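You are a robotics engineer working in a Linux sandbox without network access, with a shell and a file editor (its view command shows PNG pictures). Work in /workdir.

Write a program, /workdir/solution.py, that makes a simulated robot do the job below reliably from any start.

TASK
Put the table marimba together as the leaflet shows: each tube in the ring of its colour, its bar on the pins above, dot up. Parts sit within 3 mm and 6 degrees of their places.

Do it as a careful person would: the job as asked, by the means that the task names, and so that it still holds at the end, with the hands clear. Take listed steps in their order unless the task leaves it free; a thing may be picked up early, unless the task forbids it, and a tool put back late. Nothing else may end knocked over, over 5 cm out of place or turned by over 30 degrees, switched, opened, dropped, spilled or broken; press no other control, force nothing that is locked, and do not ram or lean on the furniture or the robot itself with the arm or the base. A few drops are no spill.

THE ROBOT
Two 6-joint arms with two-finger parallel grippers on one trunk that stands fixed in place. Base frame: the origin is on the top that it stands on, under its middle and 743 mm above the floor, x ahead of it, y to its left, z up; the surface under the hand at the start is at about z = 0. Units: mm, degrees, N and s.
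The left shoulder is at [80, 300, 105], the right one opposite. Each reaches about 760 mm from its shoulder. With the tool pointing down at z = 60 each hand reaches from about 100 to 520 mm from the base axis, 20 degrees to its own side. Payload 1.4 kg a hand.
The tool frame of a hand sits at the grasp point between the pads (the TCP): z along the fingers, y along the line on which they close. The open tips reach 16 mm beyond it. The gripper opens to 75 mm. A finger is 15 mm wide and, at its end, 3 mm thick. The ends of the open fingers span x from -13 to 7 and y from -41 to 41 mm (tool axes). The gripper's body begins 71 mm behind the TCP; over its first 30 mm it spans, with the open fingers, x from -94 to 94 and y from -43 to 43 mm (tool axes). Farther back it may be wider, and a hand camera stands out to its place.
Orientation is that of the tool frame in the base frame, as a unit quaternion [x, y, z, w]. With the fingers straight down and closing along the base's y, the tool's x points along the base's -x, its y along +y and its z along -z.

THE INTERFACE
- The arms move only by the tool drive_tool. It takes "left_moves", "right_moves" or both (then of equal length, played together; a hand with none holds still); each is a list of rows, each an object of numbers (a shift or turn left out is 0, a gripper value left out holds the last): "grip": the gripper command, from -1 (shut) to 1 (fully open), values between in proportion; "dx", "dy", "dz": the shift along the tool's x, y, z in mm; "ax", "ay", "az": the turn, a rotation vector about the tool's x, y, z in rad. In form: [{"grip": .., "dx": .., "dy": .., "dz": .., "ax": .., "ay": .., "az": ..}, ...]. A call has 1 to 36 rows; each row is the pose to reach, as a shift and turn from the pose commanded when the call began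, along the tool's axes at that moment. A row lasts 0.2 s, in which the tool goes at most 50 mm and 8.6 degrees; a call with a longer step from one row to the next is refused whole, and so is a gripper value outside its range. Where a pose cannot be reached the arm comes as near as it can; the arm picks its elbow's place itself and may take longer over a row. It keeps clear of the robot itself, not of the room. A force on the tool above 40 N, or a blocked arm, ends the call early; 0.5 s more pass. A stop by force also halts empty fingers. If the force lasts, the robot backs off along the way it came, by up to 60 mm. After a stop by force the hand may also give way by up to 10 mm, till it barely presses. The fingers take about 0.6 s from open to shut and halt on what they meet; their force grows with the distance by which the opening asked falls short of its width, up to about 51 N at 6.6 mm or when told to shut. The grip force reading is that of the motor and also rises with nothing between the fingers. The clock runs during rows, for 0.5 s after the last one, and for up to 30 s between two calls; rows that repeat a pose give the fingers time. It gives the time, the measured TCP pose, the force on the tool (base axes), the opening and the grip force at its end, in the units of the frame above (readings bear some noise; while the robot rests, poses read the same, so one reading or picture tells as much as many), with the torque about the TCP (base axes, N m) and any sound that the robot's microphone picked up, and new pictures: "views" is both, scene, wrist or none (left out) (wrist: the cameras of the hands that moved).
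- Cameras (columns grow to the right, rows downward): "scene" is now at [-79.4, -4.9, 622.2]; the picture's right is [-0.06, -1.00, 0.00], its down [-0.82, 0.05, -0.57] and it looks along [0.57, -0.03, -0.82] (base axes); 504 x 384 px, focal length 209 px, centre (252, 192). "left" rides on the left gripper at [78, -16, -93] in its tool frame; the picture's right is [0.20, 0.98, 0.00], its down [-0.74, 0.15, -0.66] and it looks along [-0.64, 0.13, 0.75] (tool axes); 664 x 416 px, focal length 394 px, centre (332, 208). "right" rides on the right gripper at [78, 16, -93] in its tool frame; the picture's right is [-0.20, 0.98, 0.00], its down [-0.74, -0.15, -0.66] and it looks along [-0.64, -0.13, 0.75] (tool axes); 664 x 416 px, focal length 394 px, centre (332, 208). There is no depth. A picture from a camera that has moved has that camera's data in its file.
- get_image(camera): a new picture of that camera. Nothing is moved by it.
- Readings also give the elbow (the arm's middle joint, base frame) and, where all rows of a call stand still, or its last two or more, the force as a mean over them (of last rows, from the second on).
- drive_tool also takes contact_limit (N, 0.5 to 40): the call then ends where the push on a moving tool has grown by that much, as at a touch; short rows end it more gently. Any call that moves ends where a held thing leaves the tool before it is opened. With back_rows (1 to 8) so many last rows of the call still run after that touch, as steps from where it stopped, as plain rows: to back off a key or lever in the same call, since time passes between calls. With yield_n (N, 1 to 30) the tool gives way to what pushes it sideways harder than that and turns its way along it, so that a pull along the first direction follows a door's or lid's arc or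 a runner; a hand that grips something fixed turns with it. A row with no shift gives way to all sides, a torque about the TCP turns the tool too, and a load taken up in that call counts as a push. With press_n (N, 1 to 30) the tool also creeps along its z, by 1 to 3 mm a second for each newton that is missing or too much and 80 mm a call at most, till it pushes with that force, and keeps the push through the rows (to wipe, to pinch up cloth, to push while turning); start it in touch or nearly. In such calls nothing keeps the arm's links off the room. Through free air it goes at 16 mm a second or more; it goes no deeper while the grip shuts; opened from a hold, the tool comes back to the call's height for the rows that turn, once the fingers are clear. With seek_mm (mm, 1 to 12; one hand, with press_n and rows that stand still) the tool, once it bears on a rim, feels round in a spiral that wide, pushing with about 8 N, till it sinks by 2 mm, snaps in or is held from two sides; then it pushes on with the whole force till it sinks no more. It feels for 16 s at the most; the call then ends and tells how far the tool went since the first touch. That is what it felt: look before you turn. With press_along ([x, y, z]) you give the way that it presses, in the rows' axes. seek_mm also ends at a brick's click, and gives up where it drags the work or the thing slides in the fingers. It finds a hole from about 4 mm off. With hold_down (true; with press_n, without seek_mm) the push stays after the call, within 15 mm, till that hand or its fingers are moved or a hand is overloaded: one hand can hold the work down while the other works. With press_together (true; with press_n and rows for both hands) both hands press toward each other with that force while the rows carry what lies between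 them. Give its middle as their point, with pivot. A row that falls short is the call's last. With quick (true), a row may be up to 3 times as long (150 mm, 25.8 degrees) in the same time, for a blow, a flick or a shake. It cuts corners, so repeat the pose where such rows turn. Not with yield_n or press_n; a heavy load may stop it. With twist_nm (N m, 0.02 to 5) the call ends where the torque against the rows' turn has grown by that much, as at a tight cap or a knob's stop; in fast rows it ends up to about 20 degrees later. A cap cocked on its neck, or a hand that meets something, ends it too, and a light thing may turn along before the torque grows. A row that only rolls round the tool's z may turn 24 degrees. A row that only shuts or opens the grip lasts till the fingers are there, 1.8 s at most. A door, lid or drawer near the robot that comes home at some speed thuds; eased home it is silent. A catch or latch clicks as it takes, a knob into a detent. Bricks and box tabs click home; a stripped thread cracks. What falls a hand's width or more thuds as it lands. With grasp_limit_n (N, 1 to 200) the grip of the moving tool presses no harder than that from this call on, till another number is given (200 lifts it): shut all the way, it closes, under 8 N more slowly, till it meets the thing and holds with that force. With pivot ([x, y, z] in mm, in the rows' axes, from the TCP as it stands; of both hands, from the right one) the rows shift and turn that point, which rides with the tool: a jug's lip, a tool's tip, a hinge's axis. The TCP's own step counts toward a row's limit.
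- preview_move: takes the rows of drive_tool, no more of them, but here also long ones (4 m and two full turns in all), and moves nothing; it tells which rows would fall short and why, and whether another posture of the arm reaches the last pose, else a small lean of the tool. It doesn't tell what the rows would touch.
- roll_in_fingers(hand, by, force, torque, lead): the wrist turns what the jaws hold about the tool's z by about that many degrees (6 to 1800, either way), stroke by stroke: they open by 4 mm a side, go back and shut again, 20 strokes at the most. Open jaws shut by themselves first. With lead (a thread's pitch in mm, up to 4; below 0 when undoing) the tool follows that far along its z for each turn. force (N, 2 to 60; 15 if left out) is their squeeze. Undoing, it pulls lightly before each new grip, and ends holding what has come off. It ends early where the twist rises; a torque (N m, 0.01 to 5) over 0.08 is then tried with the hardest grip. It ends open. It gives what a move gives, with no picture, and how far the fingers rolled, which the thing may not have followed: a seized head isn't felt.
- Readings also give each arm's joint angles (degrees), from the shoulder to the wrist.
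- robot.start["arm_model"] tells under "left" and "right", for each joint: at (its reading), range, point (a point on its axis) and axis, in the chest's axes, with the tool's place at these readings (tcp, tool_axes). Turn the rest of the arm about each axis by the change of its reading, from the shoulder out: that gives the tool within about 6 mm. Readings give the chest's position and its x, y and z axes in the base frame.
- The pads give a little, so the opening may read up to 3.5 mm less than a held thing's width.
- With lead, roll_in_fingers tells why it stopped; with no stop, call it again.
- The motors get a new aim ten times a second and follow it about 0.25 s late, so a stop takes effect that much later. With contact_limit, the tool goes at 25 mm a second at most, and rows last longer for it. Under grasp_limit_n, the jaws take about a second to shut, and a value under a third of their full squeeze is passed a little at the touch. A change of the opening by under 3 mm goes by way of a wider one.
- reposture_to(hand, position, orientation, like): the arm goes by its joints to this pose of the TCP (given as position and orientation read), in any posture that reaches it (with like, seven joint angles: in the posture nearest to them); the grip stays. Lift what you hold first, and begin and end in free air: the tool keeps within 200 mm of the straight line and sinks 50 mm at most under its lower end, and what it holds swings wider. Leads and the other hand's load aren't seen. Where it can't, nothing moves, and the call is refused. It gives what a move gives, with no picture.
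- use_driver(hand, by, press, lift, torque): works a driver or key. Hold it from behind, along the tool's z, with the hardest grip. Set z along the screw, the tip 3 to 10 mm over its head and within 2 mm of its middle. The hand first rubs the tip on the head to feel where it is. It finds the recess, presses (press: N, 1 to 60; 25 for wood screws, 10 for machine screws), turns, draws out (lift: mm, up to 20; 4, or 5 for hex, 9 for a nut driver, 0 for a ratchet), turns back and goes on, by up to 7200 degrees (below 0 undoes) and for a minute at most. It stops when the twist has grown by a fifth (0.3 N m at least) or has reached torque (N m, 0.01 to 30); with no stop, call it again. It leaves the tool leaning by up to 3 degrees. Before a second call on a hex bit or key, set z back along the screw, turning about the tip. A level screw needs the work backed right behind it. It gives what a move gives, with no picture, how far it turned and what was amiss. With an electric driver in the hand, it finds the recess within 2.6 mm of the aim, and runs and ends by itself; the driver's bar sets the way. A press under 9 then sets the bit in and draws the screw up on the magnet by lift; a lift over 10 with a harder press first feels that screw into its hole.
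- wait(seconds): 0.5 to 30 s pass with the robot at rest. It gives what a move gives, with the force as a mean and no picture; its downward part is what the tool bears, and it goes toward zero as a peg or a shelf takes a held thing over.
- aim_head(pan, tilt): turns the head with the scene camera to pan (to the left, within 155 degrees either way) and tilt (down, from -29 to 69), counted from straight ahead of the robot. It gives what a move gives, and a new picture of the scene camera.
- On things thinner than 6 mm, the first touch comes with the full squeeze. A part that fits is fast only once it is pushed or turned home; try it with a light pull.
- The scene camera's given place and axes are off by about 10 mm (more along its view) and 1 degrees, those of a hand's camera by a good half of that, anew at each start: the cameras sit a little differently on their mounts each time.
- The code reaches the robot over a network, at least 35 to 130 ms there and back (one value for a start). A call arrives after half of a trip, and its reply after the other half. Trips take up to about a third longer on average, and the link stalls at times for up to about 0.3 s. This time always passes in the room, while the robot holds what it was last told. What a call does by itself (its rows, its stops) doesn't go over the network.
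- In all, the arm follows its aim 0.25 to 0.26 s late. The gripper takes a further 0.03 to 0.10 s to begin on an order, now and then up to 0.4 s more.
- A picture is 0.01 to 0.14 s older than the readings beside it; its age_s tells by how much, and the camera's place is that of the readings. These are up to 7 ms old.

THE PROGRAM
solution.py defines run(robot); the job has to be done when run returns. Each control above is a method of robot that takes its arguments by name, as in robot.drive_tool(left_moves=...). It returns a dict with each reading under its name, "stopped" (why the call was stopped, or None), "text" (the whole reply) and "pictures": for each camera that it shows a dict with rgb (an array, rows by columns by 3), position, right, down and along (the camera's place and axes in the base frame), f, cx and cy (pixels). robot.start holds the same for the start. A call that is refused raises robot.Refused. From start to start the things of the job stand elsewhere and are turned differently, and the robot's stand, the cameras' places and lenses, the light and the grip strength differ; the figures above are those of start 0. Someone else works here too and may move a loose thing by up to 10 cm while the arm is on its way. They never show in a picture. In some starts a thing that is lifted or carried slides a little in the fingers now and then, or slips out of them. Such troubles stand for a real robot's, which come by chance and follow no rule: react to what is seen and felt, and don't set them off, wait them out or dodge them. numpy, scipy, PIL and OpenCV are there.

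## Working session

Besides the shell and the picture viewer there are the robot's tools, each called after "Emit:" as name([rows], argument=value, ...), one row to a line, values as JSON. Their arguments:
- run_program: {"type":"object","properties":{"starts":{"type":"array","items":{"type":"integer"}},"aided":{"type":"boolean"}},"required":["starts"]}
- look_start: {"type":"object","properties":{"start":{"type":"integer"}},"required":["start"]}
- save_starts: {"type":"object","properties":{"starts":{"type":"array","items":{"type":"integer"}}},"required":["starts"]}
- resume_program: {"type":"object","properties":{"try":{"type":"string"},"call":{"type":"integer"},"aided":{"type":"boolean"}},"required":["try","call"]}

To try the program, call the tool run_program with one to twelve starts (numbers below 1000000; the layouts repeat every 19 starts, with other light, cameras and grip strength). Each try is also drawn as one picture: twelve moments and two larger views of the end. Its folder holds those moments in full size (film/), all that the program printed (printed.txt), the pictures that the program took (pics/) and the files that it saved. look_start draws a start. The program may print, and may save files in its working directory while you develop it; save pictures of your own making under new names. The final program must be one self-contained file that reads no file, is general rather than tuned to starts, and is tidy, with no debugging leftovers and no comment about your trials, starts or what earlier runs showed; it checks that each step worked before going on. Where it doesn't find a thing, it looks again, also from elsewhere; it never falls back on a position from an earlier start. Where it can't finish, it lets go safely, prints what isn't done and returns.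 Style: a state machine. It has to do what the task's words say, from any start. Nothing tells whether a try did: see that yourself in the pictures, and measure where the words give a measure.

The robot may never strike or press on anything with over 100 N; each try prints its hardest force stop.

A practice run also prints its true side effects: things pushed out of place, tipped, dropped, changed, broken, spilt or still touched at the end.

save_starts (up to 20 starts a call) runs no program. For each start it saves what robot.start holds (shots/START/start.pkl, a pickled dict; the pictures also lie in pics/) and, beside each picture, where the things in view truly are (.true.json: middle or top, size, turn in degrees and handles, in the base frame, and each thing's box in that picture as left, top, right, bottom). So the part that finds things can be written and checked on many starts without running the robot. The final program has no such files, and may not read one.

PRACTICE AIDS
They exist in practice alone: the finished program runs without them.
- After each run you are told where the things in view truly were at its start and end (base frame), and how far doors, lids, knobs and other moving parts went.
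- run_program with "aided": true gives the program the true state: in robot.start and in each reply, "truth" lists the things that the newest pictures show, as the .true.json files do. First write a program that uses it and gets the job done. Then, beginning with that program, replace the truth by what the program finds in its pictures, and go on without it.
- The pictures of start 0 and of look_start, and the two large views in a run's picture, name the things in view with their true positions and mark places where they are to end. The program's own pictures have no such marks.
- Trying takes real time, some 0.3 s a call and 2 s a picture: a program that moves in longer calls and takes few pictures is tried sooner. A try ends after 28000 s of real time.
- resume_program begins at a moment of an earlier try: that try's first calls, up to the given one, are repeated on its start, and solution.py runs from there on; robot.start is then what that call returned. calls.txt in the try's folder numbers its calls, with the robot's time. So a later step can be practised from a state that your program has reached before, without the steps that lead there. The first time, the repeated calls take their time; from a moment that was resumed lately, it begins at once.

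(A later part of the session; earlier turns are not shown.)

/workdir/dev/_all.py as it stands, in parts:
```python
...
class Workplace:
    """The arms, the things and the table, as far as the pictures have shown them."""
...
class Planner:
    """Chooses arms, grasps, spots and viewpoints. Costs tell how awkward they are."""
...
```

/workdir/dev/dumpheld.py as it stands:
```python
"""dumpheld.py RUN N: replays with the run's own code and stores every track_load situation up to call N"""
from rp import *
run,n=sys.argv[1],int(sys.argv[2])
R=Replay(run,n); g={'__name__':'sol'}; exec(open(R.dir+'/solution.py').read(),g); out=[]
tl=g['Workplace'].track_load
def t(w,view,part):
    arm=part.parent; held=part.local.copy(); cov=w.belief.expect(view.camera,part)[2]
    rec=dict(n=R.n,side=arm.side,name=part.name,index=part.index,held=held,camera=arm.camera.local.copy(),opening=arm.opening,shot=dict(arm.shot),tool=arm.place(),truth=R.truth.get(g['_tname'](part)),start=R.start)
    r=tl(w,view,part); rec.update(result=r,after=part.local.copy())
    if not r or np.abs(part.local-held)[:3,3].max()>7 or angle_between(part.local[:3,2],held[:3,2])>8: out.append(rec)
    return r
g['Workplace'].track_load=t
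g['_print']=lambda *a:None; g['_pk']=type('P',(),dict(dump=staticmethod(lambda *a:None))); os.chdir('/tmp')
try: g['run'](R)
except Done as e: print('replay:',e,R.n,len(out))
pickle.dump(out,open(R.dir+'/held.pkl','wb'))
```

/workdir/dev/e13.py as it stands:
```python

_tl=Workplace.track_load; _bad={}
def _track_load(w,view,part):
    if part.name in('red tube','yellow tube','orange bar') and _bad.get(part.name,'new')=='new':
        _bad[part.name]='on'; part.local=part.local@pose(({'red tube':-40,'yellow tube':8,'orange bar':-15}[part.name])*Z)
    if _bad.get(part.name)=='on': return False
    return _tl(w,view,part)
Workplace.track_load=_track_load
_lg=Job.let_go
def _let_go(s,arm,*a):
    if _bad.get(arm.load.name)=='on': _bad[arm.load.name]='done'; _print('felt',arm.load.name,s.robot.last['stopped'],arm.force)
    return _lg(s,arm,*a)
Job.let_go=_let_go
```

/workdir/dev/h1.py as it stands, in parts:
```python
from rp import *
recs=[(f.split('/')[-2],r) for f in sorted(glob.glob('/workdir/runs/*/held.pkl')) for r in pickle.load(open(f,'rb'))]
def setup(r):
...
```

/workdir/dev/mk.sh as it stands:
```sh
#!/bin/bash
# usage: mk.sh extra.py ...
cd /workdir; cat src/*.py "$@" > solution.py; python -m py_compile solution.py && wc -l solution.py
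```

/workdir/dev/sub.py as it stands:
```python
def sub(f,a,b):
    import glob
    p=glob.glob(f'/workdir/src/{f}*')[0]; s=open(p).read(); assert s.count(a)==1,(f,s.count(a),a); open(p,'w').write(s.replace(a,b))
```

```bash
cd /workdir/dev; cat > ed.py <<'EOF'
from sub import sub
sub('70','''        self.robot, self.work = robot, Workplace(robot)
        self.planner = Planner(self.work)
''','''        self.work = Workplace(robot)
        self.planner = Planner(self.work)
        self.mishaps = (Trouble, robot.Refused, ValueError, IndexError, cv2.error)
''')
sub('70','''            except (Trouble, self.robot.Refused) as trouble:
                print(f"{state''','''            except self.mishaps as trouble:
                print(f"{state''')
sub('70','''            except (Trouble, self.robot.Refused) as trouble:
                print(f"giving''','''            except self.mishaps as trouble:
                print(f"giving''')
EOF
python ed.py; grep -n "self.robot" ../src/70_job.py; sed -i 's/s.robot.last/s.work.robot.last/' e13.py; cd ..; dev/mk.sh dev/log.py dev/e13.py
```

```text
2553 solution.py
```

Emit:
run_program(starts=[70,71], aided=true)

```text
start 70: the program ran to its end; ended at 730 s after 282 calls; force stops 0; side effects: none; picture: runs/047_start70/film.png
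truly, at the start (base frame, mm): marimba frame middle [247.0, 30.0, 81.0], turned -9.0 degrees; red-collared tube middle [365.0, 400.0, 53.0], turned 86.0 degrees; red-dotted bar middle [535.0, -109.0, 8.0], turned 115.0 degrees; orange-collared tube middle [425.0, -266.0, 47.0], turned -131.0 degrees; orange-dotted bar middle [330.0, 210.0, 8.0], turned -78.0 degrees; yellow-collared tube middle [220.0, 337.0, 40.0], turned -40.0 degrees; yellow-dotted bar middle [228.0, -559.0, 8.0], turned 59.0 degrees; green-collared tube middle [289.0, 336.0, 35.0], turned 23.0 degrees; green-dotted bar middle [239.0, -240.0, 8.0], turned -7.0 degrees; blue-dotted bar middle [240.0, 491.0, 8.0], turned -57.0 degrees; leaflet middle [602.0, 269.0, 133.0], turned -99.0 degrees; beeswax tin lid middle [660.0, -240.0, 27.0], turned -90.0 degrees; beeswax tin middle [660.0, -240.0, 15.0], turned -90.0 degrees; marimba mallet middle [640.0, -420.0, 11.0], turned -86.0 degrees; marimba mallet middle [640.0, -470.0, 11.0], turned -95.0 degrees
truly, at the end (base frame, mm): marimba frame middle [247.0, 30.0, 81.0], turned -9.0 degrees; red-collared tube middle [137.0, 47.0, 85.0], turned -47.0 degrees; red-dotted bar middle [135.0, 47.0, 149.0], turned 171.0 degrees; orange-collared tube middle [191.0, 39.0, 91.0], turned -89.0 degrees; orange-dotted bar middle [192.0, 40.0, 149.0], turned 171.0 degrees; yellow-collared tube middle [247.0, 30.0, 99.0], turned -81.0 degrees; yellow-dotted bar middle [246.0, 30.0, 149.0], turned 171.0 degrees; green-collared tube middle [302.0, 21.0, 103.0], turned -78.0 degrees; green-dotted bar middle [303.0, 20.0, 149.0], turned -9.0 degrees; blue-collared tube middle [357.0, 13.0, 107.0], turned 168.0 degrees; blue-dotted bar middle [358.0, 12.0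, 149.0], turned 171.0 degrees; leaflet middle [602.0, 269.0, 133.0], turned -99.0 degrees
slid red tube 40mm 0deg False
[34 146s] seat: the red tube has shifted in the fingers
slid red tube 0mm 0deg False
slid red tube 0mm 0deg False
felt red tube None [0.5 0.1 8. ]
slid yellow tube 8mm 0deg False
[95 286s] seat: the yellow tube has shifted in the fingers
slid yellow tube 0mm 0deg False
slid yellow tube 0mm 0deg False
felt yellow tube stopped in row 9 (left hand): the force on the tool changed by as much as was asked; the commanded pose now lies on the row's line, as far along as the tool got [ 1.2  1.3 -1.2]
slid orange bar 15mm 0deg False
[198 516s] seat: the orange bar has shifted in the fingers
slid orange bar 0mm 0deg False
slid orange bar 0mm 0deg False
felt orange bar None [-0.8  0.6  1.5]
[282 730s] The marimba is put together.

start 71: the program ran to its end; ended at 919 s after 334 calls; force stops 0; side effects: none; picture: runs/047_start71/film.png
truly, at the start (base frame, mm): marimba frame middle [450.0, -81.0, 81.0], turned 176.0 degrees; red-dotted bar middle [247.0, -302.0, 8.0], turned 102.0 degrees; orange-collared tube middle [413.0, -404.0, 47.0], turned -155.0 degrees; orange-dotted bar middle [154.0, 173.0, 8.0], turned 17.0 degrees; yellow-collared tube middle [359.0, 458.0, 40.0], turned -138.0 degrees; yellow-dotted bar middle [171.0, -121.0, 8.0], turned -148.0 degrees; green-collared tube middle [192.0, 307.0, 35.0], turned -160.0 degrees; green-dotted bar middle [519.0, -250.0, 8.0], turned 107.0 degrees; blue-dotted bar middle [321.0, 324.0, 8.0], turned 95.0 degrees; leaflet middle [576.0, 350.0, 133.0], turned -92.0 degrees; beeswax tin lid middle [660.0, -240.0, 27.0], turned -90.0 degrees; beeswax tin middle [660.0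, -240.0, 15.0], turned -90.0 degrees; marimba mallet middle [640.0, -420.0, 11.0], turned -86.0 degrees; marimba mallet middle [640.0, -470.0, 11.0], turned -95.0 degrees
truly, at the end (base frame, mm): marimba frame middle [269.0, -70.0, 81.0], turned 175.0 degrees; red-collared tube middle [381.0, -80.0, 85.0], turned 27.0 degrees; red-dotted bar middle [381.0, -80.0, 149.0], turned -6.0 degrees; orange-collared tube middle [324.0, -76.0, 91.0], turned -94.0 degrees; orange-dotted bar middle [325.0, -76.0, 149.0], turned -5.0 degrees; yellow-collared tube middle [269.0, -71.0, 99.0], turned 116.0 degrees; yellow-dotted bar middle [269.0, -70.0, 149.0], turned 175.0 degrees; green-collared tube middle [212.0, -65.0, 103.0], turned 76.0 degrees; green-dotted bar middle [213.0, -66.0, 149.0], turned 175.0 degrees; blue-collared tube middle [157.0, -59.0, 107.0], turned -95.0 degrees; blue-dotted bar middle [157.0, -61.0, 149.0], turned -5.0 degrees; leaflet middle [576.0, 350.0, 133.0], turned -92.0 degrees
slid red tube 40mm 0deg False
[73 302s] seat: the red tube has shifted in the fingers
slid red tube 0mm 0deg False
slid red tube 0mm 0deg False
felt red tube None [-1.4  0.2  6.7]
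slid yellow tube 8mm 0deg False
[136 444s] seat: the yellow tube has shifted in the fingers
slid yellow tube 0mm 0deg False
slid yellow tube 0mm 0deg False
felt yellow tube stopped in row 9 (left hand): the force on the tool changed by as much as was asked; the commanded pose now lies on the row's line, as far along as the tool got [0.3 0.5 1.2]
slid orange bar 15mm 0deg False
[241 691s] seat: the orange bar has shifted in the fingers
slid orange bar 0mm 0deg False
slid orange bar 0mm 0deg False
felt orange bar None [ 0.8 -0.9  1.5]
[334 919s] The marimba is put together.
```

```bash
cd /workdir; dev/mk.sh dev/log.py
```

```text
2540 solution.py
```

Emit:
run_program(starts=[72,73,74,75,76,77,200,201,202,203,204,205], aided=true)

```text
start 72: the program ran to its end; ended at 891 s after 312 calls; force stops 0; side effects: none; picture: runs/048_start72/film.png
truly, at the start (base frame, mm): marimba frame middle [260.0, -42.0, 81.0], turned -44.0 degrees; red-collared tube middle [173.0, 200.0, 53.0], turned -57.0 degrees; red-dotted bar middle [400.0, -547.0, 8.0], turned -55.0 degrees; orange-collared tube middle [163.0, -512.0, 47.0], turned -130.0 degrees; orange-dotted bar middle [442.0, 234.0, 8.0], turned -103.0 degrees; yellow-collared tube middle [252.0, 228.0, 40.0], turned 75.0 degrees; yellow-dotted bar middle [253.0, -343.0, 8.0], turned -89.0 degrees; green-collared tube middle [305.0, 400.0, 35.0], turned -22.0 degrees; green-dotted bar middle [493.0, -217.0, 8.0], turned 13.0 degrees; blue-collared tube middle [309.0, -433.0, 31.0], turned 18.0 degrees; blue-dotted bar middle [324.0, 511.0, 8.0], turned -143.0 degrees; beeswax tin lid middle [660.0, -240.0, 27.0], turned -90.0 degrees; leaflet middle [682.0, 219.0, 133.0], turned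 -93.0 degrees; beeswax tin middle [660.0, -240.0, 15.0], turned -90.0 degrees; marimba mallet middle [640.0, -420.0, 11.0], turned -86.0 degrees
truly, at the end (base frame, mm): marimba frame middle [260.0, -42.0, 81.0], turned -44.0 degrees; red-dotted bar middle [181.0, 37.0, 149.0], turned -44.0 degrees; orange-dotted bar middle [219.0, -3.0, 149.0], turned 136.0 degrees; yellow-dotted bar middle [261.0, -41.0, 149.0], turned -44.0 degrees; green-dotted bar middle [301.0, -80.0, 149.0], turned 136.0 degrees; blue-dotted bar middle [341.0, -119.0, 149.0], turned 136.0 degrees
slid red bar 4mm 1deg True
[244 642s] set_down: the left arm was stopped: stopped in row 10 (left hand): DROP
[271 749s] fetch: the blue bar is not where it was
slid blue bar 2mm 5deg True
[312 891s] The marimba is put together.

start 73: the program ran to its end; ended at 1118 s after 377 calls; force stops 0; side effects: none; picture: runs/048_start73/film.png
truly, at the start (base frame, mm): marimba frame middle [528.0, -8.0, 81.0], turned 0.0 degrees; red-collared tube middle [282.0, 59.0, 53.0], turned 115.0 degrees; red-dotted bar middle [257.0, -324.0, 8.0], turned -87.0 degrees; orange-collared tube middle [323.0, -136.0, 47.0], turned 1.0 degrees; orange-dotted bar middle [181.0, 189.0, 8.0], turned -121.0 degrees; yellow-collared tube middle [496.0, 444.0, 40.0], turned -179.0 degrees; yellow-dotted bar middle [199.0, -485.0, 8.0], turned 38.0 degrees; green-collared tube middle [356.0, 180.0, 35.0], turned 89.0 degrees; green-dotted bar middle [149.0, -104.0, 8.0], turned -92.0 degrees; blue-collared tube middle [500.0, -204.0, 31.0], turned -26.0 degrees; blue-dotted bar middle [283.0, 335.0, 8.0], turned -103.0 degrees; leaflet middle [674.0, 327.0, 133.0], turned -82.0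 degrees; beeswax tin lid middle [660.0, -240.0, 27.0], turned -90.0 degrees; beeswax tin middle [660.0, -240.0, 15.0], turned -90.0 degrees; marimba mallet middle [640.0, -420.0, 11.0], turned -86.0 degrees; marimba mallet middle [640.0, -470.0, 11.0], turned -95.0 degrees
truly, at the end (base frame, mm): marimba frame middle [249.0, -8.0, 81.0], turned 2.0 degrees; red-collared tube middle [137.0, -11.0, 85.0], turned 116.0 degrees; red-dotted bar middle [138.0, -11.0, 149.0], turned 2.0 degrees; orange-collared tube middle [193.0, -9.0, 91.0], turned -25.0 degrees; orange-dotted bar middle [192.0, -10.0, 149.0], turned -178.0 degrees; yellow-collared tube middle [249.0, -8.0, 99.0], turned 80.0 degrees; yellow-dotted bar middle [248.0, -8.0, 149.0], turned -178.0 degrees; green-collared tube middle [306.0, -6.0, 103.0], turned 41.0 degrees; green-dotted bar middle [304.0, -7.0, 149.0], turned 2.0 degrees; blue-collared tube middle [361.0, -5.0, 107.0], turned 12.0 degrees; blue-dotted bar middle [361.0, -4.0, 149.0], turned -178.0 degrees
slid yellow tube 0mm 0deg False
[141 482s] seat: the yellow tube has shifted in the fingers
slid yellow tube 0mm 0deg False
slid yellow tube 41mm 11deg True
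slid orange bar 0mm 0deg False
[250 754s] seat: the orange bar has shifted in the fingers
slid orange bar 0mm 0deg False
slid orange bar 0mm 0deg False
[285 866s] fetch: the yellow bar is not where it was
slid yellow bar 7mm 3deg True
[342 1007s] seat: the left arm was stopped: stopped in row 13 (left hand): DROP
[377 1118s] The marimba is put together.

start 74: the program ran to its end; ended at 918 s after 315 calls; force stops 0; side effects: none; picture: runs/048_start74/film.png
truly, at the start (base frame, mm): marimba frame middle [391.0, 192.0, 81.0], turned -127.0 degrees; red-collared tube middle [728.0, 461.0, 53.0], turned 108.0 degrees; red-dotted bar middle [117.0, 120.0, 8.0], turned 55.0 degrees; orange-collared tube middle [121.0, -121.0, 47.0], turned -32.0 degrees; orange-dotted bar middle [528.0, 370.0, 8.0], turned -129.0 degrees; yellow-collared tube middle [534.0, 508.0, 40.0], turned -49.0 degrees; yellow-dotted bar middle [315.0, -115.0, 8.0], turned 179.0 degrees; green-collared tube middle [342.0, 411.0, 35.0], turned 74.0 degrees; green-dotted bar middle [233.0, 322.0, 8.0], turned -40.0 degrees; blue-collared tube middle [-91.0, -60.0, 31.0], turned 111.0 degrees; blue-dotted bar middle [428.0, 563.0, 8.0], turned 2.0 degrees; beeswax tin lid middle [438.0, -212.0, 27.0], turned -135.0 degrees; beeswax tin middle [438.0, -212.0, 15.0], turned -135.0 degrees; marimba mallet middle [297.0, -326.0, 11.0], turned -131.0 degrees; marimba mallet middle [262.0, -361.0, 11.0], turned -140.0 degrees
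truly, at the end (base frame, mm): marimba frame middle [391.0, 192.0, 81.0], turned -127.0 degrees; red-dotted bar middle [459.0, 281.0, 149.0], turned 52.0 degrees; orange-collared tube middle [426.0, 237.0, 91.0], turned 14.0 degrees; orange-dotted bar middle [425.0, 237.0, 149.0], turned -127.0 degrees; yellow-collared tube middle [391.0, 193.0, 99.0], turned -120.0 degrees; yellow-dotted bar middle [391.0, 193.0, 149.0], turned -127.0 degrees; green-collared tube middle [358.0, 148.0, 103.0], turned 15.0 degrees; green-dotted bar middle [358.0, 148.0, 149.0], turned -127.0 degrees; blue-collared tube middle [323.0, 103.0, 107.0], turned 156.0 degrees; blue-dotted bar middle [323.0, 103.0, 149.0], turned -127.0 degrees; marimba mallet middle [262.0, -361.0, 11.0], turned -140.0 degrees; marimba mallet middle [297.0, -326.0, 11.0], turned -131.0 degrees; beeswax tin lid middle [438.0, -212.0, 27.0], turned -135.0 degrees; beeswax tin middle [438.0, -212.0, 15.0], turned -135.0 degrees
[49 233s] set_down: the red tube is not where it was
slid blue tube 26mm 21deg True
[161 550s] fetch: the blue tube is not where it was
slid red bar 1mm 4deg True
[288 843s] seat: the left arm was stopped: stopped in row 11 (left hand): DROP
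slid blue bar 3mm 2deg True
[315 918s] The marimba is put together.

start 75: the program ran to its end; ended at 660 s after 236 calls; force stops 0; side effects: none; picture: runs/048_start75/film.png
truly, at the start (base frame, mm): marimba frame middle [320.0, -10.0, 81.0], turned -2.0 degrees; red-collared tube middle [265.0, 365.0, 53.0], turned -106.0 degrees; red-dotted bar middle [387.0, -203.0, 8.0], turned 110.0 degrees; orange-collared tube middle [377.0, -449.0, 47.0], turned 74.0 degrees; orange-dotted bar middle [173.0, 183.0, 8.0], turned 113.0 degrees; yellow-collared tube middle [346.0, 402.0, 40.0], turned 73.0 degrees; yellow-dotted bar middle [233.0, -365.0, 8.0], turned 104.0 degrees; green-collared tube middle [452.0, 464.0, 35.0], turned -80.0 degrees; green-dotted bar middle [292.0, -523.0, 8.0], turned -87.0 degrees; blue-collared tube middle [253.0, -192.0, 31.0], turned -23.0 degrees; blue-dotted bar middle [433.0, 252.0, 8.0], turned -80.0 degrees; leaflet middle [654.0, 297.0, 133.0], turned -89.0 degrees; beeswax tin lid middle [660.0, -240.0, 27.0], turned -90.0 degrees; beeswax tin middle [660.0, -240.0, 15.0], turned -90.0 degrees; marimba mallet middle [640.0, -420.0, 11.0], turned -86.0 degrees; marimba mallet middle [640.0, -470.0, 11.0], turned -95.0 degrees
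truly, at the end (base frame, mm): marimba frame middle [320.0, -10.0, 81.0], turned -2.0 degrees; red-collared tube middle [208.0, -6.0, 85.0], turned 169.0 degrees; red-dotted bar middle [209.0, -7.0, 149.0], turned 178.0 degrees; orange-collared tube middle [264.0, -8.0, 91.0], turned 157.0 degrees; orange-dotted bar middle [264.0, -7.0, 149.0], turned -2.0 degrees; yellow-collared tube middle [321.0, -11.0, 99.0], turned -2.0 degrees; yellow-dotted bar middle [319.0, -10.0, 149.0], turned 178.0 degrees; green-collared tube middle [376.0, -12.0, 103.0], turned -169.0 degrees; green-dotted bar middle [376.0, -11.0, 149.0], turned -2.0 degrees; blue-collared tube middle [432.0, -13.0, 107.0], turned 36.0 degrees; blue-dotted bar middle [432.0, -14.0, 149.0], turned 179.0 degrees
[236 660s] The marimba is put together.

start 76: the program ran to its end; ended at 940 s after 304 calls; force stops 0; side effects: none; picture: runs/048_start76/film.png
truly, at the start (base frame, mm): marimba frame middle [446.0, -158.0, 81.0], turned -176.0 degrees; red-collared tube middle [357.0, 382.0, 53.0], turned 31.0 degrees; red-dotted bar middle [499.0, -381.0, 8.0], turned -178.0 degrees; orange-dotted bar middle [373.0, 74.0, 8.0], turned 47.0 degrees; yellow-collared tube middle [96.0, 148.0, 40.0], turned 60.0 degrees; yellow-dotted bar middle [136.0, -136.0, 8.0], turned 49.0 degrees; green-collared tube middle [222.0, 273.0, 35.0], turned -114.0 degrees; green-dotted bar middle [352.0, -369.0, 8.0], turned 160.0 degrees; blue-dotted bar middle [144.0, 1.0, 8.0], turned -70.0 degrees; leaflet middle [636.0, 218.0, 133.0], turned -88.0 degrees; beeswax tin lid middle [660.0, -340.0, 27.0], turned -90.0 degrees; beeswax tin middle [660.0, -340.0, 15.0], turned -90.0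 degrees; marimba mallet middle [640.0, -520.0, 11.0], turned -86.0 degrees; marimba mallet middle [640.0, -570.0, 11.0], turned -95.0 degrees
truly, at the end (base frame, mm): marimba frame middle [308.0, -149.0, 81.0], turned 177.0 degrees; red-collared tube middle [420.0, -155.0, 85.0], turned 68.0 degrees; red-dotted bar middle [420.0, -154.0, 149.0], turned -3.0 degrees; orange-collared tube middle [365.0, -153.0, 91.0], turned -78.0 degrees; orange-dotted bar middle [365.0, -153.0, 149.0], turned -3.0 degrees; yellow-collared tube middle [308.0, -149.0, 99.0], turned 40.0 degrees; yellow-dotted bar middle [308.0, -150.0, 149.0], turned -3.0 degrees; green-collared tube middle [253.0, -145.0, 103.0], turned -110.0 degrees; green-dotted bar middle [253.0, -147.0, 149.0], turned 177.0 degrees; blue-collared tube middle [196.0, -143.0, 107.0], turned -78.0 degrees; blue-dotted bar middle [197.0, -144.0, 149.0], turned -3.0 degrees
slid orange bar 4mm 5deg True
[304 940s] The marimba is put together.

start 77: the program ran to its end; ended at 840 s after 302 calls; force stops 0; side effects: none; picture: runs/048_start77/film.png
truly, at the start (base frame, mm): marimba frame middle [350.0, 183.0, 81.0], turned 156.0 degrees; red-collared tube middle [453.0, 498.0, 53.0], turned 18.0 degrees; red-dotted bar middle [377.0, -267.0, 8.0], turned -66.0 degrees; orange-collared tube middle [337.0, -142.0, 47.0], turned 50.0 degrees; orange-dotted bar middle [311.0, 527.0, 8.0], turned -131.0 degrees; yellow-collared tube middle [178.0, 565.0, 40.0], turned 121.0 degrees; yellow-dotted bar middle [110.0, -90.0, 8.0], turned 4.0 degrees; green-collared tube middle [301.0, 645.0, 35.0], turned -113.0 degrees; green-dotted bar middle [327.0, -38.0, 8.0], turned -108.0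 degrees; blue-collared tube middle [496.0, -33.0, 31.0], turned 75.0 degrees; blue-dotted bar middle [46.0, 480.0, 8.0], turned 27.0 degrees; marimba mallet middle [640.0, -270.0, 11.0], turned -95.0 degrees; marimba mallet middle [640.0, -220.0, 11.0], turned -86.0 degrees; leaflet middle [661.0, 557.0, 133.0], turned -98.0 degrees; beeswax tin lid middle [660.0, -40.0, 27.0], turned -90.0 degrees; beeswax tin middle [660.0, -40.0, 15.0], turned -90.0 degrees
truly, at the end (base frame, mm): marimba frame middle [308.0, 145.0, 81.0], turned 173.0 degrees; red-collared tube middle [418.0, 131.0, 85.0], turned -28.0 degrees; red-dotted bar middle [418.0, 132.0, 149.0], turned -7.0 degrees; orange-collared tube middle [363.0, 138.0, 91.0], turned 68.0 degrees; orange-dotted bar middle [364.0, 137.0, 149.0], turned 173.0 degrees; yellow-dotted bar middle [308.0, 145.0, 149.0], turned -7.0 degrees; green-dotted bar middle [253.0, 151.0, 149.0], turned 173.0 degrees; blue-collared tube middle [196.0, 158.0, 107.0], turned 108.0 degrees; blue-dotted bar middle [197.0, 159.0, 149.0], turned 173.0 degrees
slid blue bar 0mm 7deg True
[302 840s] The marimba is put together.

start 200: the program ran to its end; ended at 819 s after 296 calls; force stops 0; side effects: none; picture: runs/048_start200/film.png
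truly, at the start (base frame, mm): marimba frame middle [333.0, 160.0, 81.0], turned -177.0 degrees; red-collared tube middle [481.0, 545.0, 53.0], turned -132.0 degrees; red-dotted bar middle [155.0, -138.0, 8.0], turned 36.0 degrees; orange-collared tube middle [481.0, -146.0, 47.0], turned -9.0 degrees; orange-dotted bar middle [311.0, 513.0, 8.0], turned 139.0 degrees; yellow-collared tube middle [354.0, 663.0, 40.0], turned 108.0 degrees; yellow-dotted bar middle [413.0, -350.0, 8.0], turned 90.0 degrees; green-dotted bar middle [160.0, 24.0, 8.0], turned 84.0 degrees; blue-collared tube middle [400.0, -59.0, 31.0], turned -169.0 degrees; blue-dotted bar middle [371.0, 354.0, 8.0], turned -134.0 degrees; marimba mallet middle [640.0, -270.0, 11.0], turned -95.0 degrees; marimba mallet middle [640.0, -220.0, 11.0], turned -86.0 degrees; beeswax tin lid middle [660.0, -40.0, 27.0], turned -90.0 degrees; beeswax tin middle [660.0, -40.0, 15.0], turned -90.0 degrees
truly, at the end (base frame, mm): marimba frame middle [287.0, 143.0, 81.0], turned -174.0 degrees; red-collared tube middle [399.0, 155.0, 85.0], turned 176.0 degrees; red-dotted bar middle [399.0, 156.0, 149.0], turned 7.0 degrees; orange-collared tube middle [343.0, 150.0, 91.0], turned 28.0 degrees; orange-dotted bar middle [343.0, 149.0, 149.0], turned 6.0 degrees; yellow-collared tube middle [288.0, 142.0, 99.0], turned -15.0 degrees; yellow-dotted bar middle [287.0, 142.0, 149.0], turned -174.0 degrees; green-collared tube middle [232.0, 136.0, 103.0], turned 148.0 degrees; green-dotted bar middle [231.0, 137.0, 149.0], turned 6.0 degrees; blue-collared tube middle [176.0, 129.0, 107.0], turned -142.0 degrees; blue-dotted bar middle [176.0, 131.0, 149.0], turned -174.0 degrees
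[246 685s] seat: the left arm was stopped: stopped in row 9 (left hand): DROP
[296 819s] The marimba is put together.

start 201: the program ran to its end; ended at 1041 s after 329 calls; force stops 0; side effects: none; picture: runs/048_start201/film.png
truly, at the start (base frame, mm): marimba frame middle [320.0, 67.0, 81.0], turned -102.0 degrees; red-dotted bar middle [520.0, -28.0, 8.0], turned -25.0 degrees; orange-collared tube middle [323.0, -231.0, 47.0], turned 118.0 degrees; orange-dotted bar middle [446.0, 364.0, 8.0], turned -93.0 degrees; yellow-collared tube middle [165.0, 269.0, 40.0], turned 25.0 degrees; yellow-dotted bar middle [77.0, -134.0, 8.0], turned -41.0 degrees; green-collared tube middle [284.0, 300.0, 35.0], turned 70.0 degrees; green-dotted bar middle [287.0, -147.0, 8.0], turned -86.0 degrees; blue-collared tube middle [203.0, -376.0, 31.0], turned 105.0 degrees; blue-dotted bar middle [155.0, 440.0, 8.0], turned -176.0 degrees; leaflet middle [685.0, 422.0, 133.0], turned -85.0 degrees; marimba mallet middle [640.0, -320.0, 11.0], turned -86.0 degrees; beeswax tin lid middle [660.0, -140.0, 27.0], turned -90.0 degrees; beeswax tin middle [660.0, -140.0, 15.0], turned -90.0 degrees; marimba mallet middle [640.0, -370.0, 11.0], turned -95.0 degrees
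truly, at the end (base frame, mm): marimba frame middle [320.0, 67.0, 81.0], turned -102.0 degrees; red-collared tube middle [343.0, 176.0, 85.0], turned 29.0 degrees; red-dotted bar middle [343.0, 176.0, 149.0], turned 78.0 degrees; orange-collared tube middle [331.0, 122.0, 91.0], turned 158.0 degrees; orange-dotted bar middle [331.0, 121.0, 149.0], turned -102.0 degrees; yellow-collared tube middle [319.0, 68.0, 99.0], turned -28.0 degrees; yellow-dotted bar middle [320.0, 66.0, 149.0], turned 78.0 degrees; green-dotted bar middle [309.0, 12.0, 149.0], turned -102.0 degrees; blue-dotted bar middle [297.0, -43.0, 149.0], turned 78.0 degrees
slid red tube 0mm 0deg False
[32 150s] seat: the red tube has shifted in the fingers
slid red tube 0mm 0deg False
slid red tube 0mm 0deg False
[39 224s] set_down: the red tube is not where it was
slid red tube 3mm 1deg True
slid green tube 0mm 0deg False
[163 592s] seat: the green tube has shifted in the fingers
slid green tube 0mm 0deg False
slid green tube 0mm 0deg False
slid yellow bar 1mm 5deg True
slid green bar 4mm 8deg True
[299 960s] fetch: the blue bar is not where it was
[329 1041s] The marimba is put together.

start 202: the program ran to its end; ended at 787 s after 294 calls; force stops 0; side effects: none; picture: runs/048_start202/film.png
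truly, at the start (base frame, mm): marimba frame middle [290.0, 153.0, 81.0], turned -1.0 degrees; red-collared tube middle [357.0, 622.0, 53.0], turned 51.0 degrees; red-dotted bar middle [414.0, -325.0, 8.0], turned 63.0 degrees; orange-collared tube middle [210.0, -115.0, 47.0], turned 16.0 degrees; orange-dotted bar middle [356.0, 342.0, 8.0], turned -32.0 degrees; yellow-dotted bar middle [555.0, 4.0, 8.0], turned -160.0 degrees; green-collared tube middle [162.0, 308.0, 35.0], turned -55.0 degrees; green-dotted bar middle [400.0, -53.0, 8.0], turned -94.0 degrees; blue-collared tube middle [369.0, -153.0, 31.0], turned 13.0 degrees; blue-dotted bar middle [303.0, 716.0, 8.0], turned -113.0 degrees; marimba mallet middle [640.0, -270.0, 11.0], turned -95.0 degrees; marimba mallet middle [640.0, -220.0, 11.0], turned -86.0 degrees; leaflet middle [620.0, 567.0, 133.0], turned -87.0 degrees; beeswax tin lid middle [660.0, -40.0, 27.0], turned -90.0 degrees; beeswax tin middle [660.0, -40.0, 15.0], turned -90.0 degrees
truly, at the end (base frame, mm): marimba frame middle [290.0, 153.0, 81.0], turned -1.0 degrees; red-dotted bar middle [178.0, 156.0, 149.0], turned 179.0 degrees; orange-collared tube middle [234.0, 153.0, 91.0], turned 35.0 degrees; orange-dotted bar middle [234.0, 154.0, 149.0], turned -1.0 degrees; yellow-collared tube middle [289.0, 153.0, 99.0], turned -114.0 degrees; yellow-dotted bar middle [290.0, 154.0, 149.0], turned 179.0 degrees; green-collared tube middle [346.0, 152.0, 103.0], turned -64.0 degrees; green-dotted bar middle [346.0, 152.0, 149.0], turned 179.0 degrees; blue-collared tube middle [401.0, 150.0, 107.0], turned 11.0 degrees; blue-dotted bar middle [402.0, 150.0, 149.0], turned 179.0 degrees
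[96 280s] fetch: the fingers do not get around the green tube
slid yellow bar 6mm 0deg True
[294 787s] The marimba is put together.

start 203: the program ran to its end; ended at 645 s after 236 calls; force stops 0; side effects: none; picture: runs/048_start203/film.png
truly, at the start (base frame, mm): marimba frame middle [247.0, 30.0, 81.0], turned -9.0 degrees; red-collared tube middle [365.0, 400.0, 53.0], turned 86.0 degrees; red-dotted bar middle [535.0, -109.0, 8.0], turned 115.0 degrees; orange-collared tube middle [425.0, -266.0, 47.0], turned -131.0 degrees; orange-dotted bar middle [330.0, 210.0, 8.0], turned -78.0 degrees; yellow-collared tube middle [220.0, 337.0, 40.0], turned -40.0 degrees; yellow-dotted bar middle [228.0, -559.0, 8.0], turned 59.0 degrees; green-collared tube middle [289.0, 336.0, 35.0], turned 23.0 degrees; green-dotted bar middle [239.0, -240.0, 8.0], turned -7.0 degrees; blue-dotted bar middle [240.0, 491.0, 8.0], turned -57.0 degrees; leaflet middle [602.0, 269.0, 133.0], turned -99.0 degrees; beeswax tin lid middle [660.0, -240.0, 27.0], turned -90.0 degrees; beeswax tin middle [660.0, -240.0, 15.0], turned -90.0 degrees; marimba mallet middle [640.0, -420.0, 11.0], turned -86.0 degrees
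truly, at the end (base frame, mm): marimba frame middle [247.0, 30.0, 81.0], turned -9.0 degrees; red-collared tube middle [136.0, 47.0, 85.0], turned 7.0 degrees; red-dotted bar middle [136.0, 47.0, 149.0], turned 171.0 degrees; orange-collared tube middle [191.0, 39.0, 91.0], turned -87.0 degrees; orange-dotted bar middle [191.0, 39.0, 149.0], turned 171.0 degrees; yellow-collared tube middle [247.0, 29.0, 99.0], turned -80.0 degrees; yellow-dotted bar middle [246.0, 29.0, 149.0], turned 171.0 degrees; green-collared tube middle [303.0, 21.0, 103.0], turned -49.0 degrees; green-dotted bar middle [302.0, 22.0, 149.0], turned -9.0 degrees; blue-collared tube middle [357.0, 13.0, 107.0], turned 158.0 degrees; blue-dotted bar middle [357.0, 14.0, 149.0], turned 171.0 degrees; leaflet middle [602.0, 269.0, 133.0], turned -99.0 degrees
[236 645s] The marimba is put together.

start 204: the program ran to its end; ended at 858 s after 296 calls; force stops 0; side effects: none; picture: runs/048_start204/film.png
truly, at the start (base frame, mm): marimba frame middle [450.0, -81.0, 81.0], turned 176.0 degrees; red-dotted bar middle [247.0, -302.0, 8.0], turned 102.0 degrees; orange-collared tube middle [413.0, -404.0, 47.0], turned -155.0 degrees; orange-dotted bar middle [154.0, 173.0, 8.0], turned 17.0 degrees; yellow-collared tube middle [359.0, 458.0, 40.0], turned -138.0 degrees; yellow-dotted bar middle [171.0, -121.0, 8.0], turned -148.0 degrees; green-collared tube middle [192.0, 307.0, 35.0], turned -160.0 degrees; green-dotted bar middle [519.0, -250.0, 8.0], turned 107.0 degrees; blue-dotted bar middle [321.0, 324.0, 8.0], turned 95.0 degrees; leaflet middle [576.0, 350.0, 133.0], turned -92.0 degrees; beeswax tin lid middle [660.0, -240.0, 27.0], turned -90.0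 degrees; beeswax tin middle [660.0, -240.0, 15.0], turned -90.0 degrees; marimba mallet middle [640.0, -420.0, 11.0], turned -86.0 degrees; marimba mallet middle [640.0, -470.0, 11.0], turned -95.0 degrees
truly, at the end (base frame, mm): marimba frame middle [268.0, -71.0, 81.0], turned 175.0 degrees; red-collared tube middle [379.0, -80.0, 85.0], turned 29.0 degrees; red-dotted bar middle [379.0, -80.0, 149.0], turned -5.0 degrees; orange-collared tube middle [324.0, -75.0, 91.0], turned -93.0 degrees; orange-dotted bar middle [323.0, -76.0, 149.0], turned -5.0 degrees; yellow-collared tube middle [267.0, -70.0, 99.0], turned 118.0 degrees; yellow-dotted bar middle [267.0, -70.0, 149.0], turned 175.0 degrees; green-collared tube middle [212.0, -66.0, 103.0], turned 86.0 degrees; green-dotted bar middle [212.0, -66.0, 149.0], turned 175.0 degrees; blue-dotted bar middle [157.0, -62.0, 149.0], turned -5.0 degrees; leaflet middle [576.0, 350.0, 133.0], turned -92.0 degrees
[296 858s] The marimba is put together.

start 205: the program ran to its end; ended at 887 s after 311 calls; force stops 0; side effects: none; picture: runs/048_start205/film.png
truly, at the start (base frame, mm): marimba frame middle [260.0, -42.0, 81.0], turned -44.0 degrees; red-collared tube middle [173.0, 200.0, 53.0], turned -57.0 degrees; red-dotted bar middle [400.0, -547.0, 8.0], turned -55.0 degrees; orange-collared tube middle [163.0, -512.0, 47.0], turned -130.0 degrees; orange-dotted bar middle [442.0, 234.0, 8.0], turned -103.0 degrees; yellow-collared tube middle [252.0, 228.0, 40.0], turned 75.0 degrees; yellow-dotted bar middle [253.0, -343.0, 8.0], turned -89.0 degrees; green-collared tube middle [305.0, 400.0, 35.0], turned -22.0 degrees; green-dotted bar middle [493.0, -217.0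, 8.0], turned 13.0 degrees; blue-dotted bar middle [324.0, 511.0, 8.0], turned -143.0 degrees; beeswax tin lid middle [660.0, -240.0, 27.0], turned -90.0 degrees; leaflet middle [682.0, 219.0, 133.0], turned -93.0 degrees; beeswax tin middle [660.0, -240.0, 15.0], turned -90.0 degrees; marimba mallet middle [640.0, -420.0, 11.0], turned -86.0 degrees
truly, at the end (base frame, mm): marimba frame middle [260.0, -42.0, 81.0], turned -44.0 degrees; red-dotted bar middle [179.0, 36.0, 149.0], turned -44.0 degrees; orange-dotted bar middle [221.0, -3.0, 149.0], turned 136.0 degrees; yellow-dotted bar middle [261.0, -41.0, 149.0], turned -44.0 degrees; green-dotted bar middle [301.0, -81.0, 149.0], turned 136.0 degrees; blue-dotted bar middle [341.0, -119.0, 149.0], turned 136.0 degrees
[174 488s] seat: the right arm was stopped: stopped in row 13 (right hand): DROP
[193 553s] set_down: the right arm was stopped: stopped in row 12 (right hand): DROP
[311 887s] The marimba is put together.
```

```bash
cd /workdir/dev; ( python dumpheld.py 048_start73 256 > /tmp/o0 2>&1 & python dumpheld.py 048_start201 170 > /tmp/o1 2>&1; wait); cat /tmp/o0 /tmp/o1; sed -i "s#/workdir/runs/\*/held.pkl#/workdir/runs/'+os.environ.get('RUNS','')+'*/held.pkl#" h1.py; RUNS=048 python h1.py
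```

```text
replay: end 256 6
replay: end 170 6
048_start201 32 red tube 28.3 was False now False 8.3s q 0.11 s 12 held mid [ 9.82  0.   37.46] now [ 9.82  0.   37.46] true [10.07 -6.3  -4.83] swing 0
048_start201 34 red tube 28.3 was False now False 8.3s q 0.10 s 11 held mid [ 9.82  0.   37.46] now [ 9.82  0.   37.46] true [10.38 -6.68 -5.12] swing 0
048_start201 35 red tube 28.3 was False now False 8.3s q 0.10 s 11 held mid [ 9.82  0.   37.46] now [ 9.82  0.   37.46] true [11.15 -7.68 -3.56] swing 0
048_start201 163 green tube 28.7 was False now False 8.2s q 0.03 s 2 held mid [-13.31   0.    21.29] now [-13.31   0.    21.29] true [-27.38  -0.07 -21.94] swing 0
048_start201 165 green tube 28.7 was False now False 8.2s q 0.03 s 2 held mid [-13.31   0.    21.29] now [-13.31   0.    21.29] true [-27.57  -0.   -21.32] swing 0
048_start201 166 green tube 28.7 was False now False 8.3s q 0.03 s 2 held mid [-13.31   0.    21.29] now [-13.31   0.    21.29] true [-21.48 -10.97 -18.13] swing 0
048_start73 141 yellow tube 28.5 was False now False 10.4s q 0.02 s 2 held mid [ 2.48  0.   25.63] now [ 2.48  0.   25.63] true [ 10.91   2.1  -18.7 ] swing 0
048_start73 143 yellow tube 28.5 was False now False 10.3s q 0.02 s 1 held mid [ 2.48  0.   25.63] now [ 2.48  0.   25.63] true [ 10.26   1.81 -18.32] swing 0
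048_start73 144 yellow tube 28.5 was True now True 1.6s q 0.76 s 34 held mid [ 2.48  0.   25.63] now [  7.42   0.03 -17.32] true [  4.5   -6.81 -16.28] swing 11
048_start73 250 orange bar 35.6 was False now False 10.4s q 0.17 s 18 held mid [-8.42  0.   14.95] now [-8.42  0.   14.95] true [-6.42 -0.32 18.42] swing 0
048_start73 252 orange bar 35.6 was False now False 8.6s q 0.19 s 19 held mid [-8.42  0.   14.95] now [-8.42  0.   14.95] true [-7.18 -0.18 18.66] swing 0
048_start73 253 orange bar 35.6 was False now True 0.4s q 0.82 s 80 held mid [-8.42  0.   14.95] now [-5.05  0.14 18.18] true [-5.83  0.97 17.79] swing 19
```

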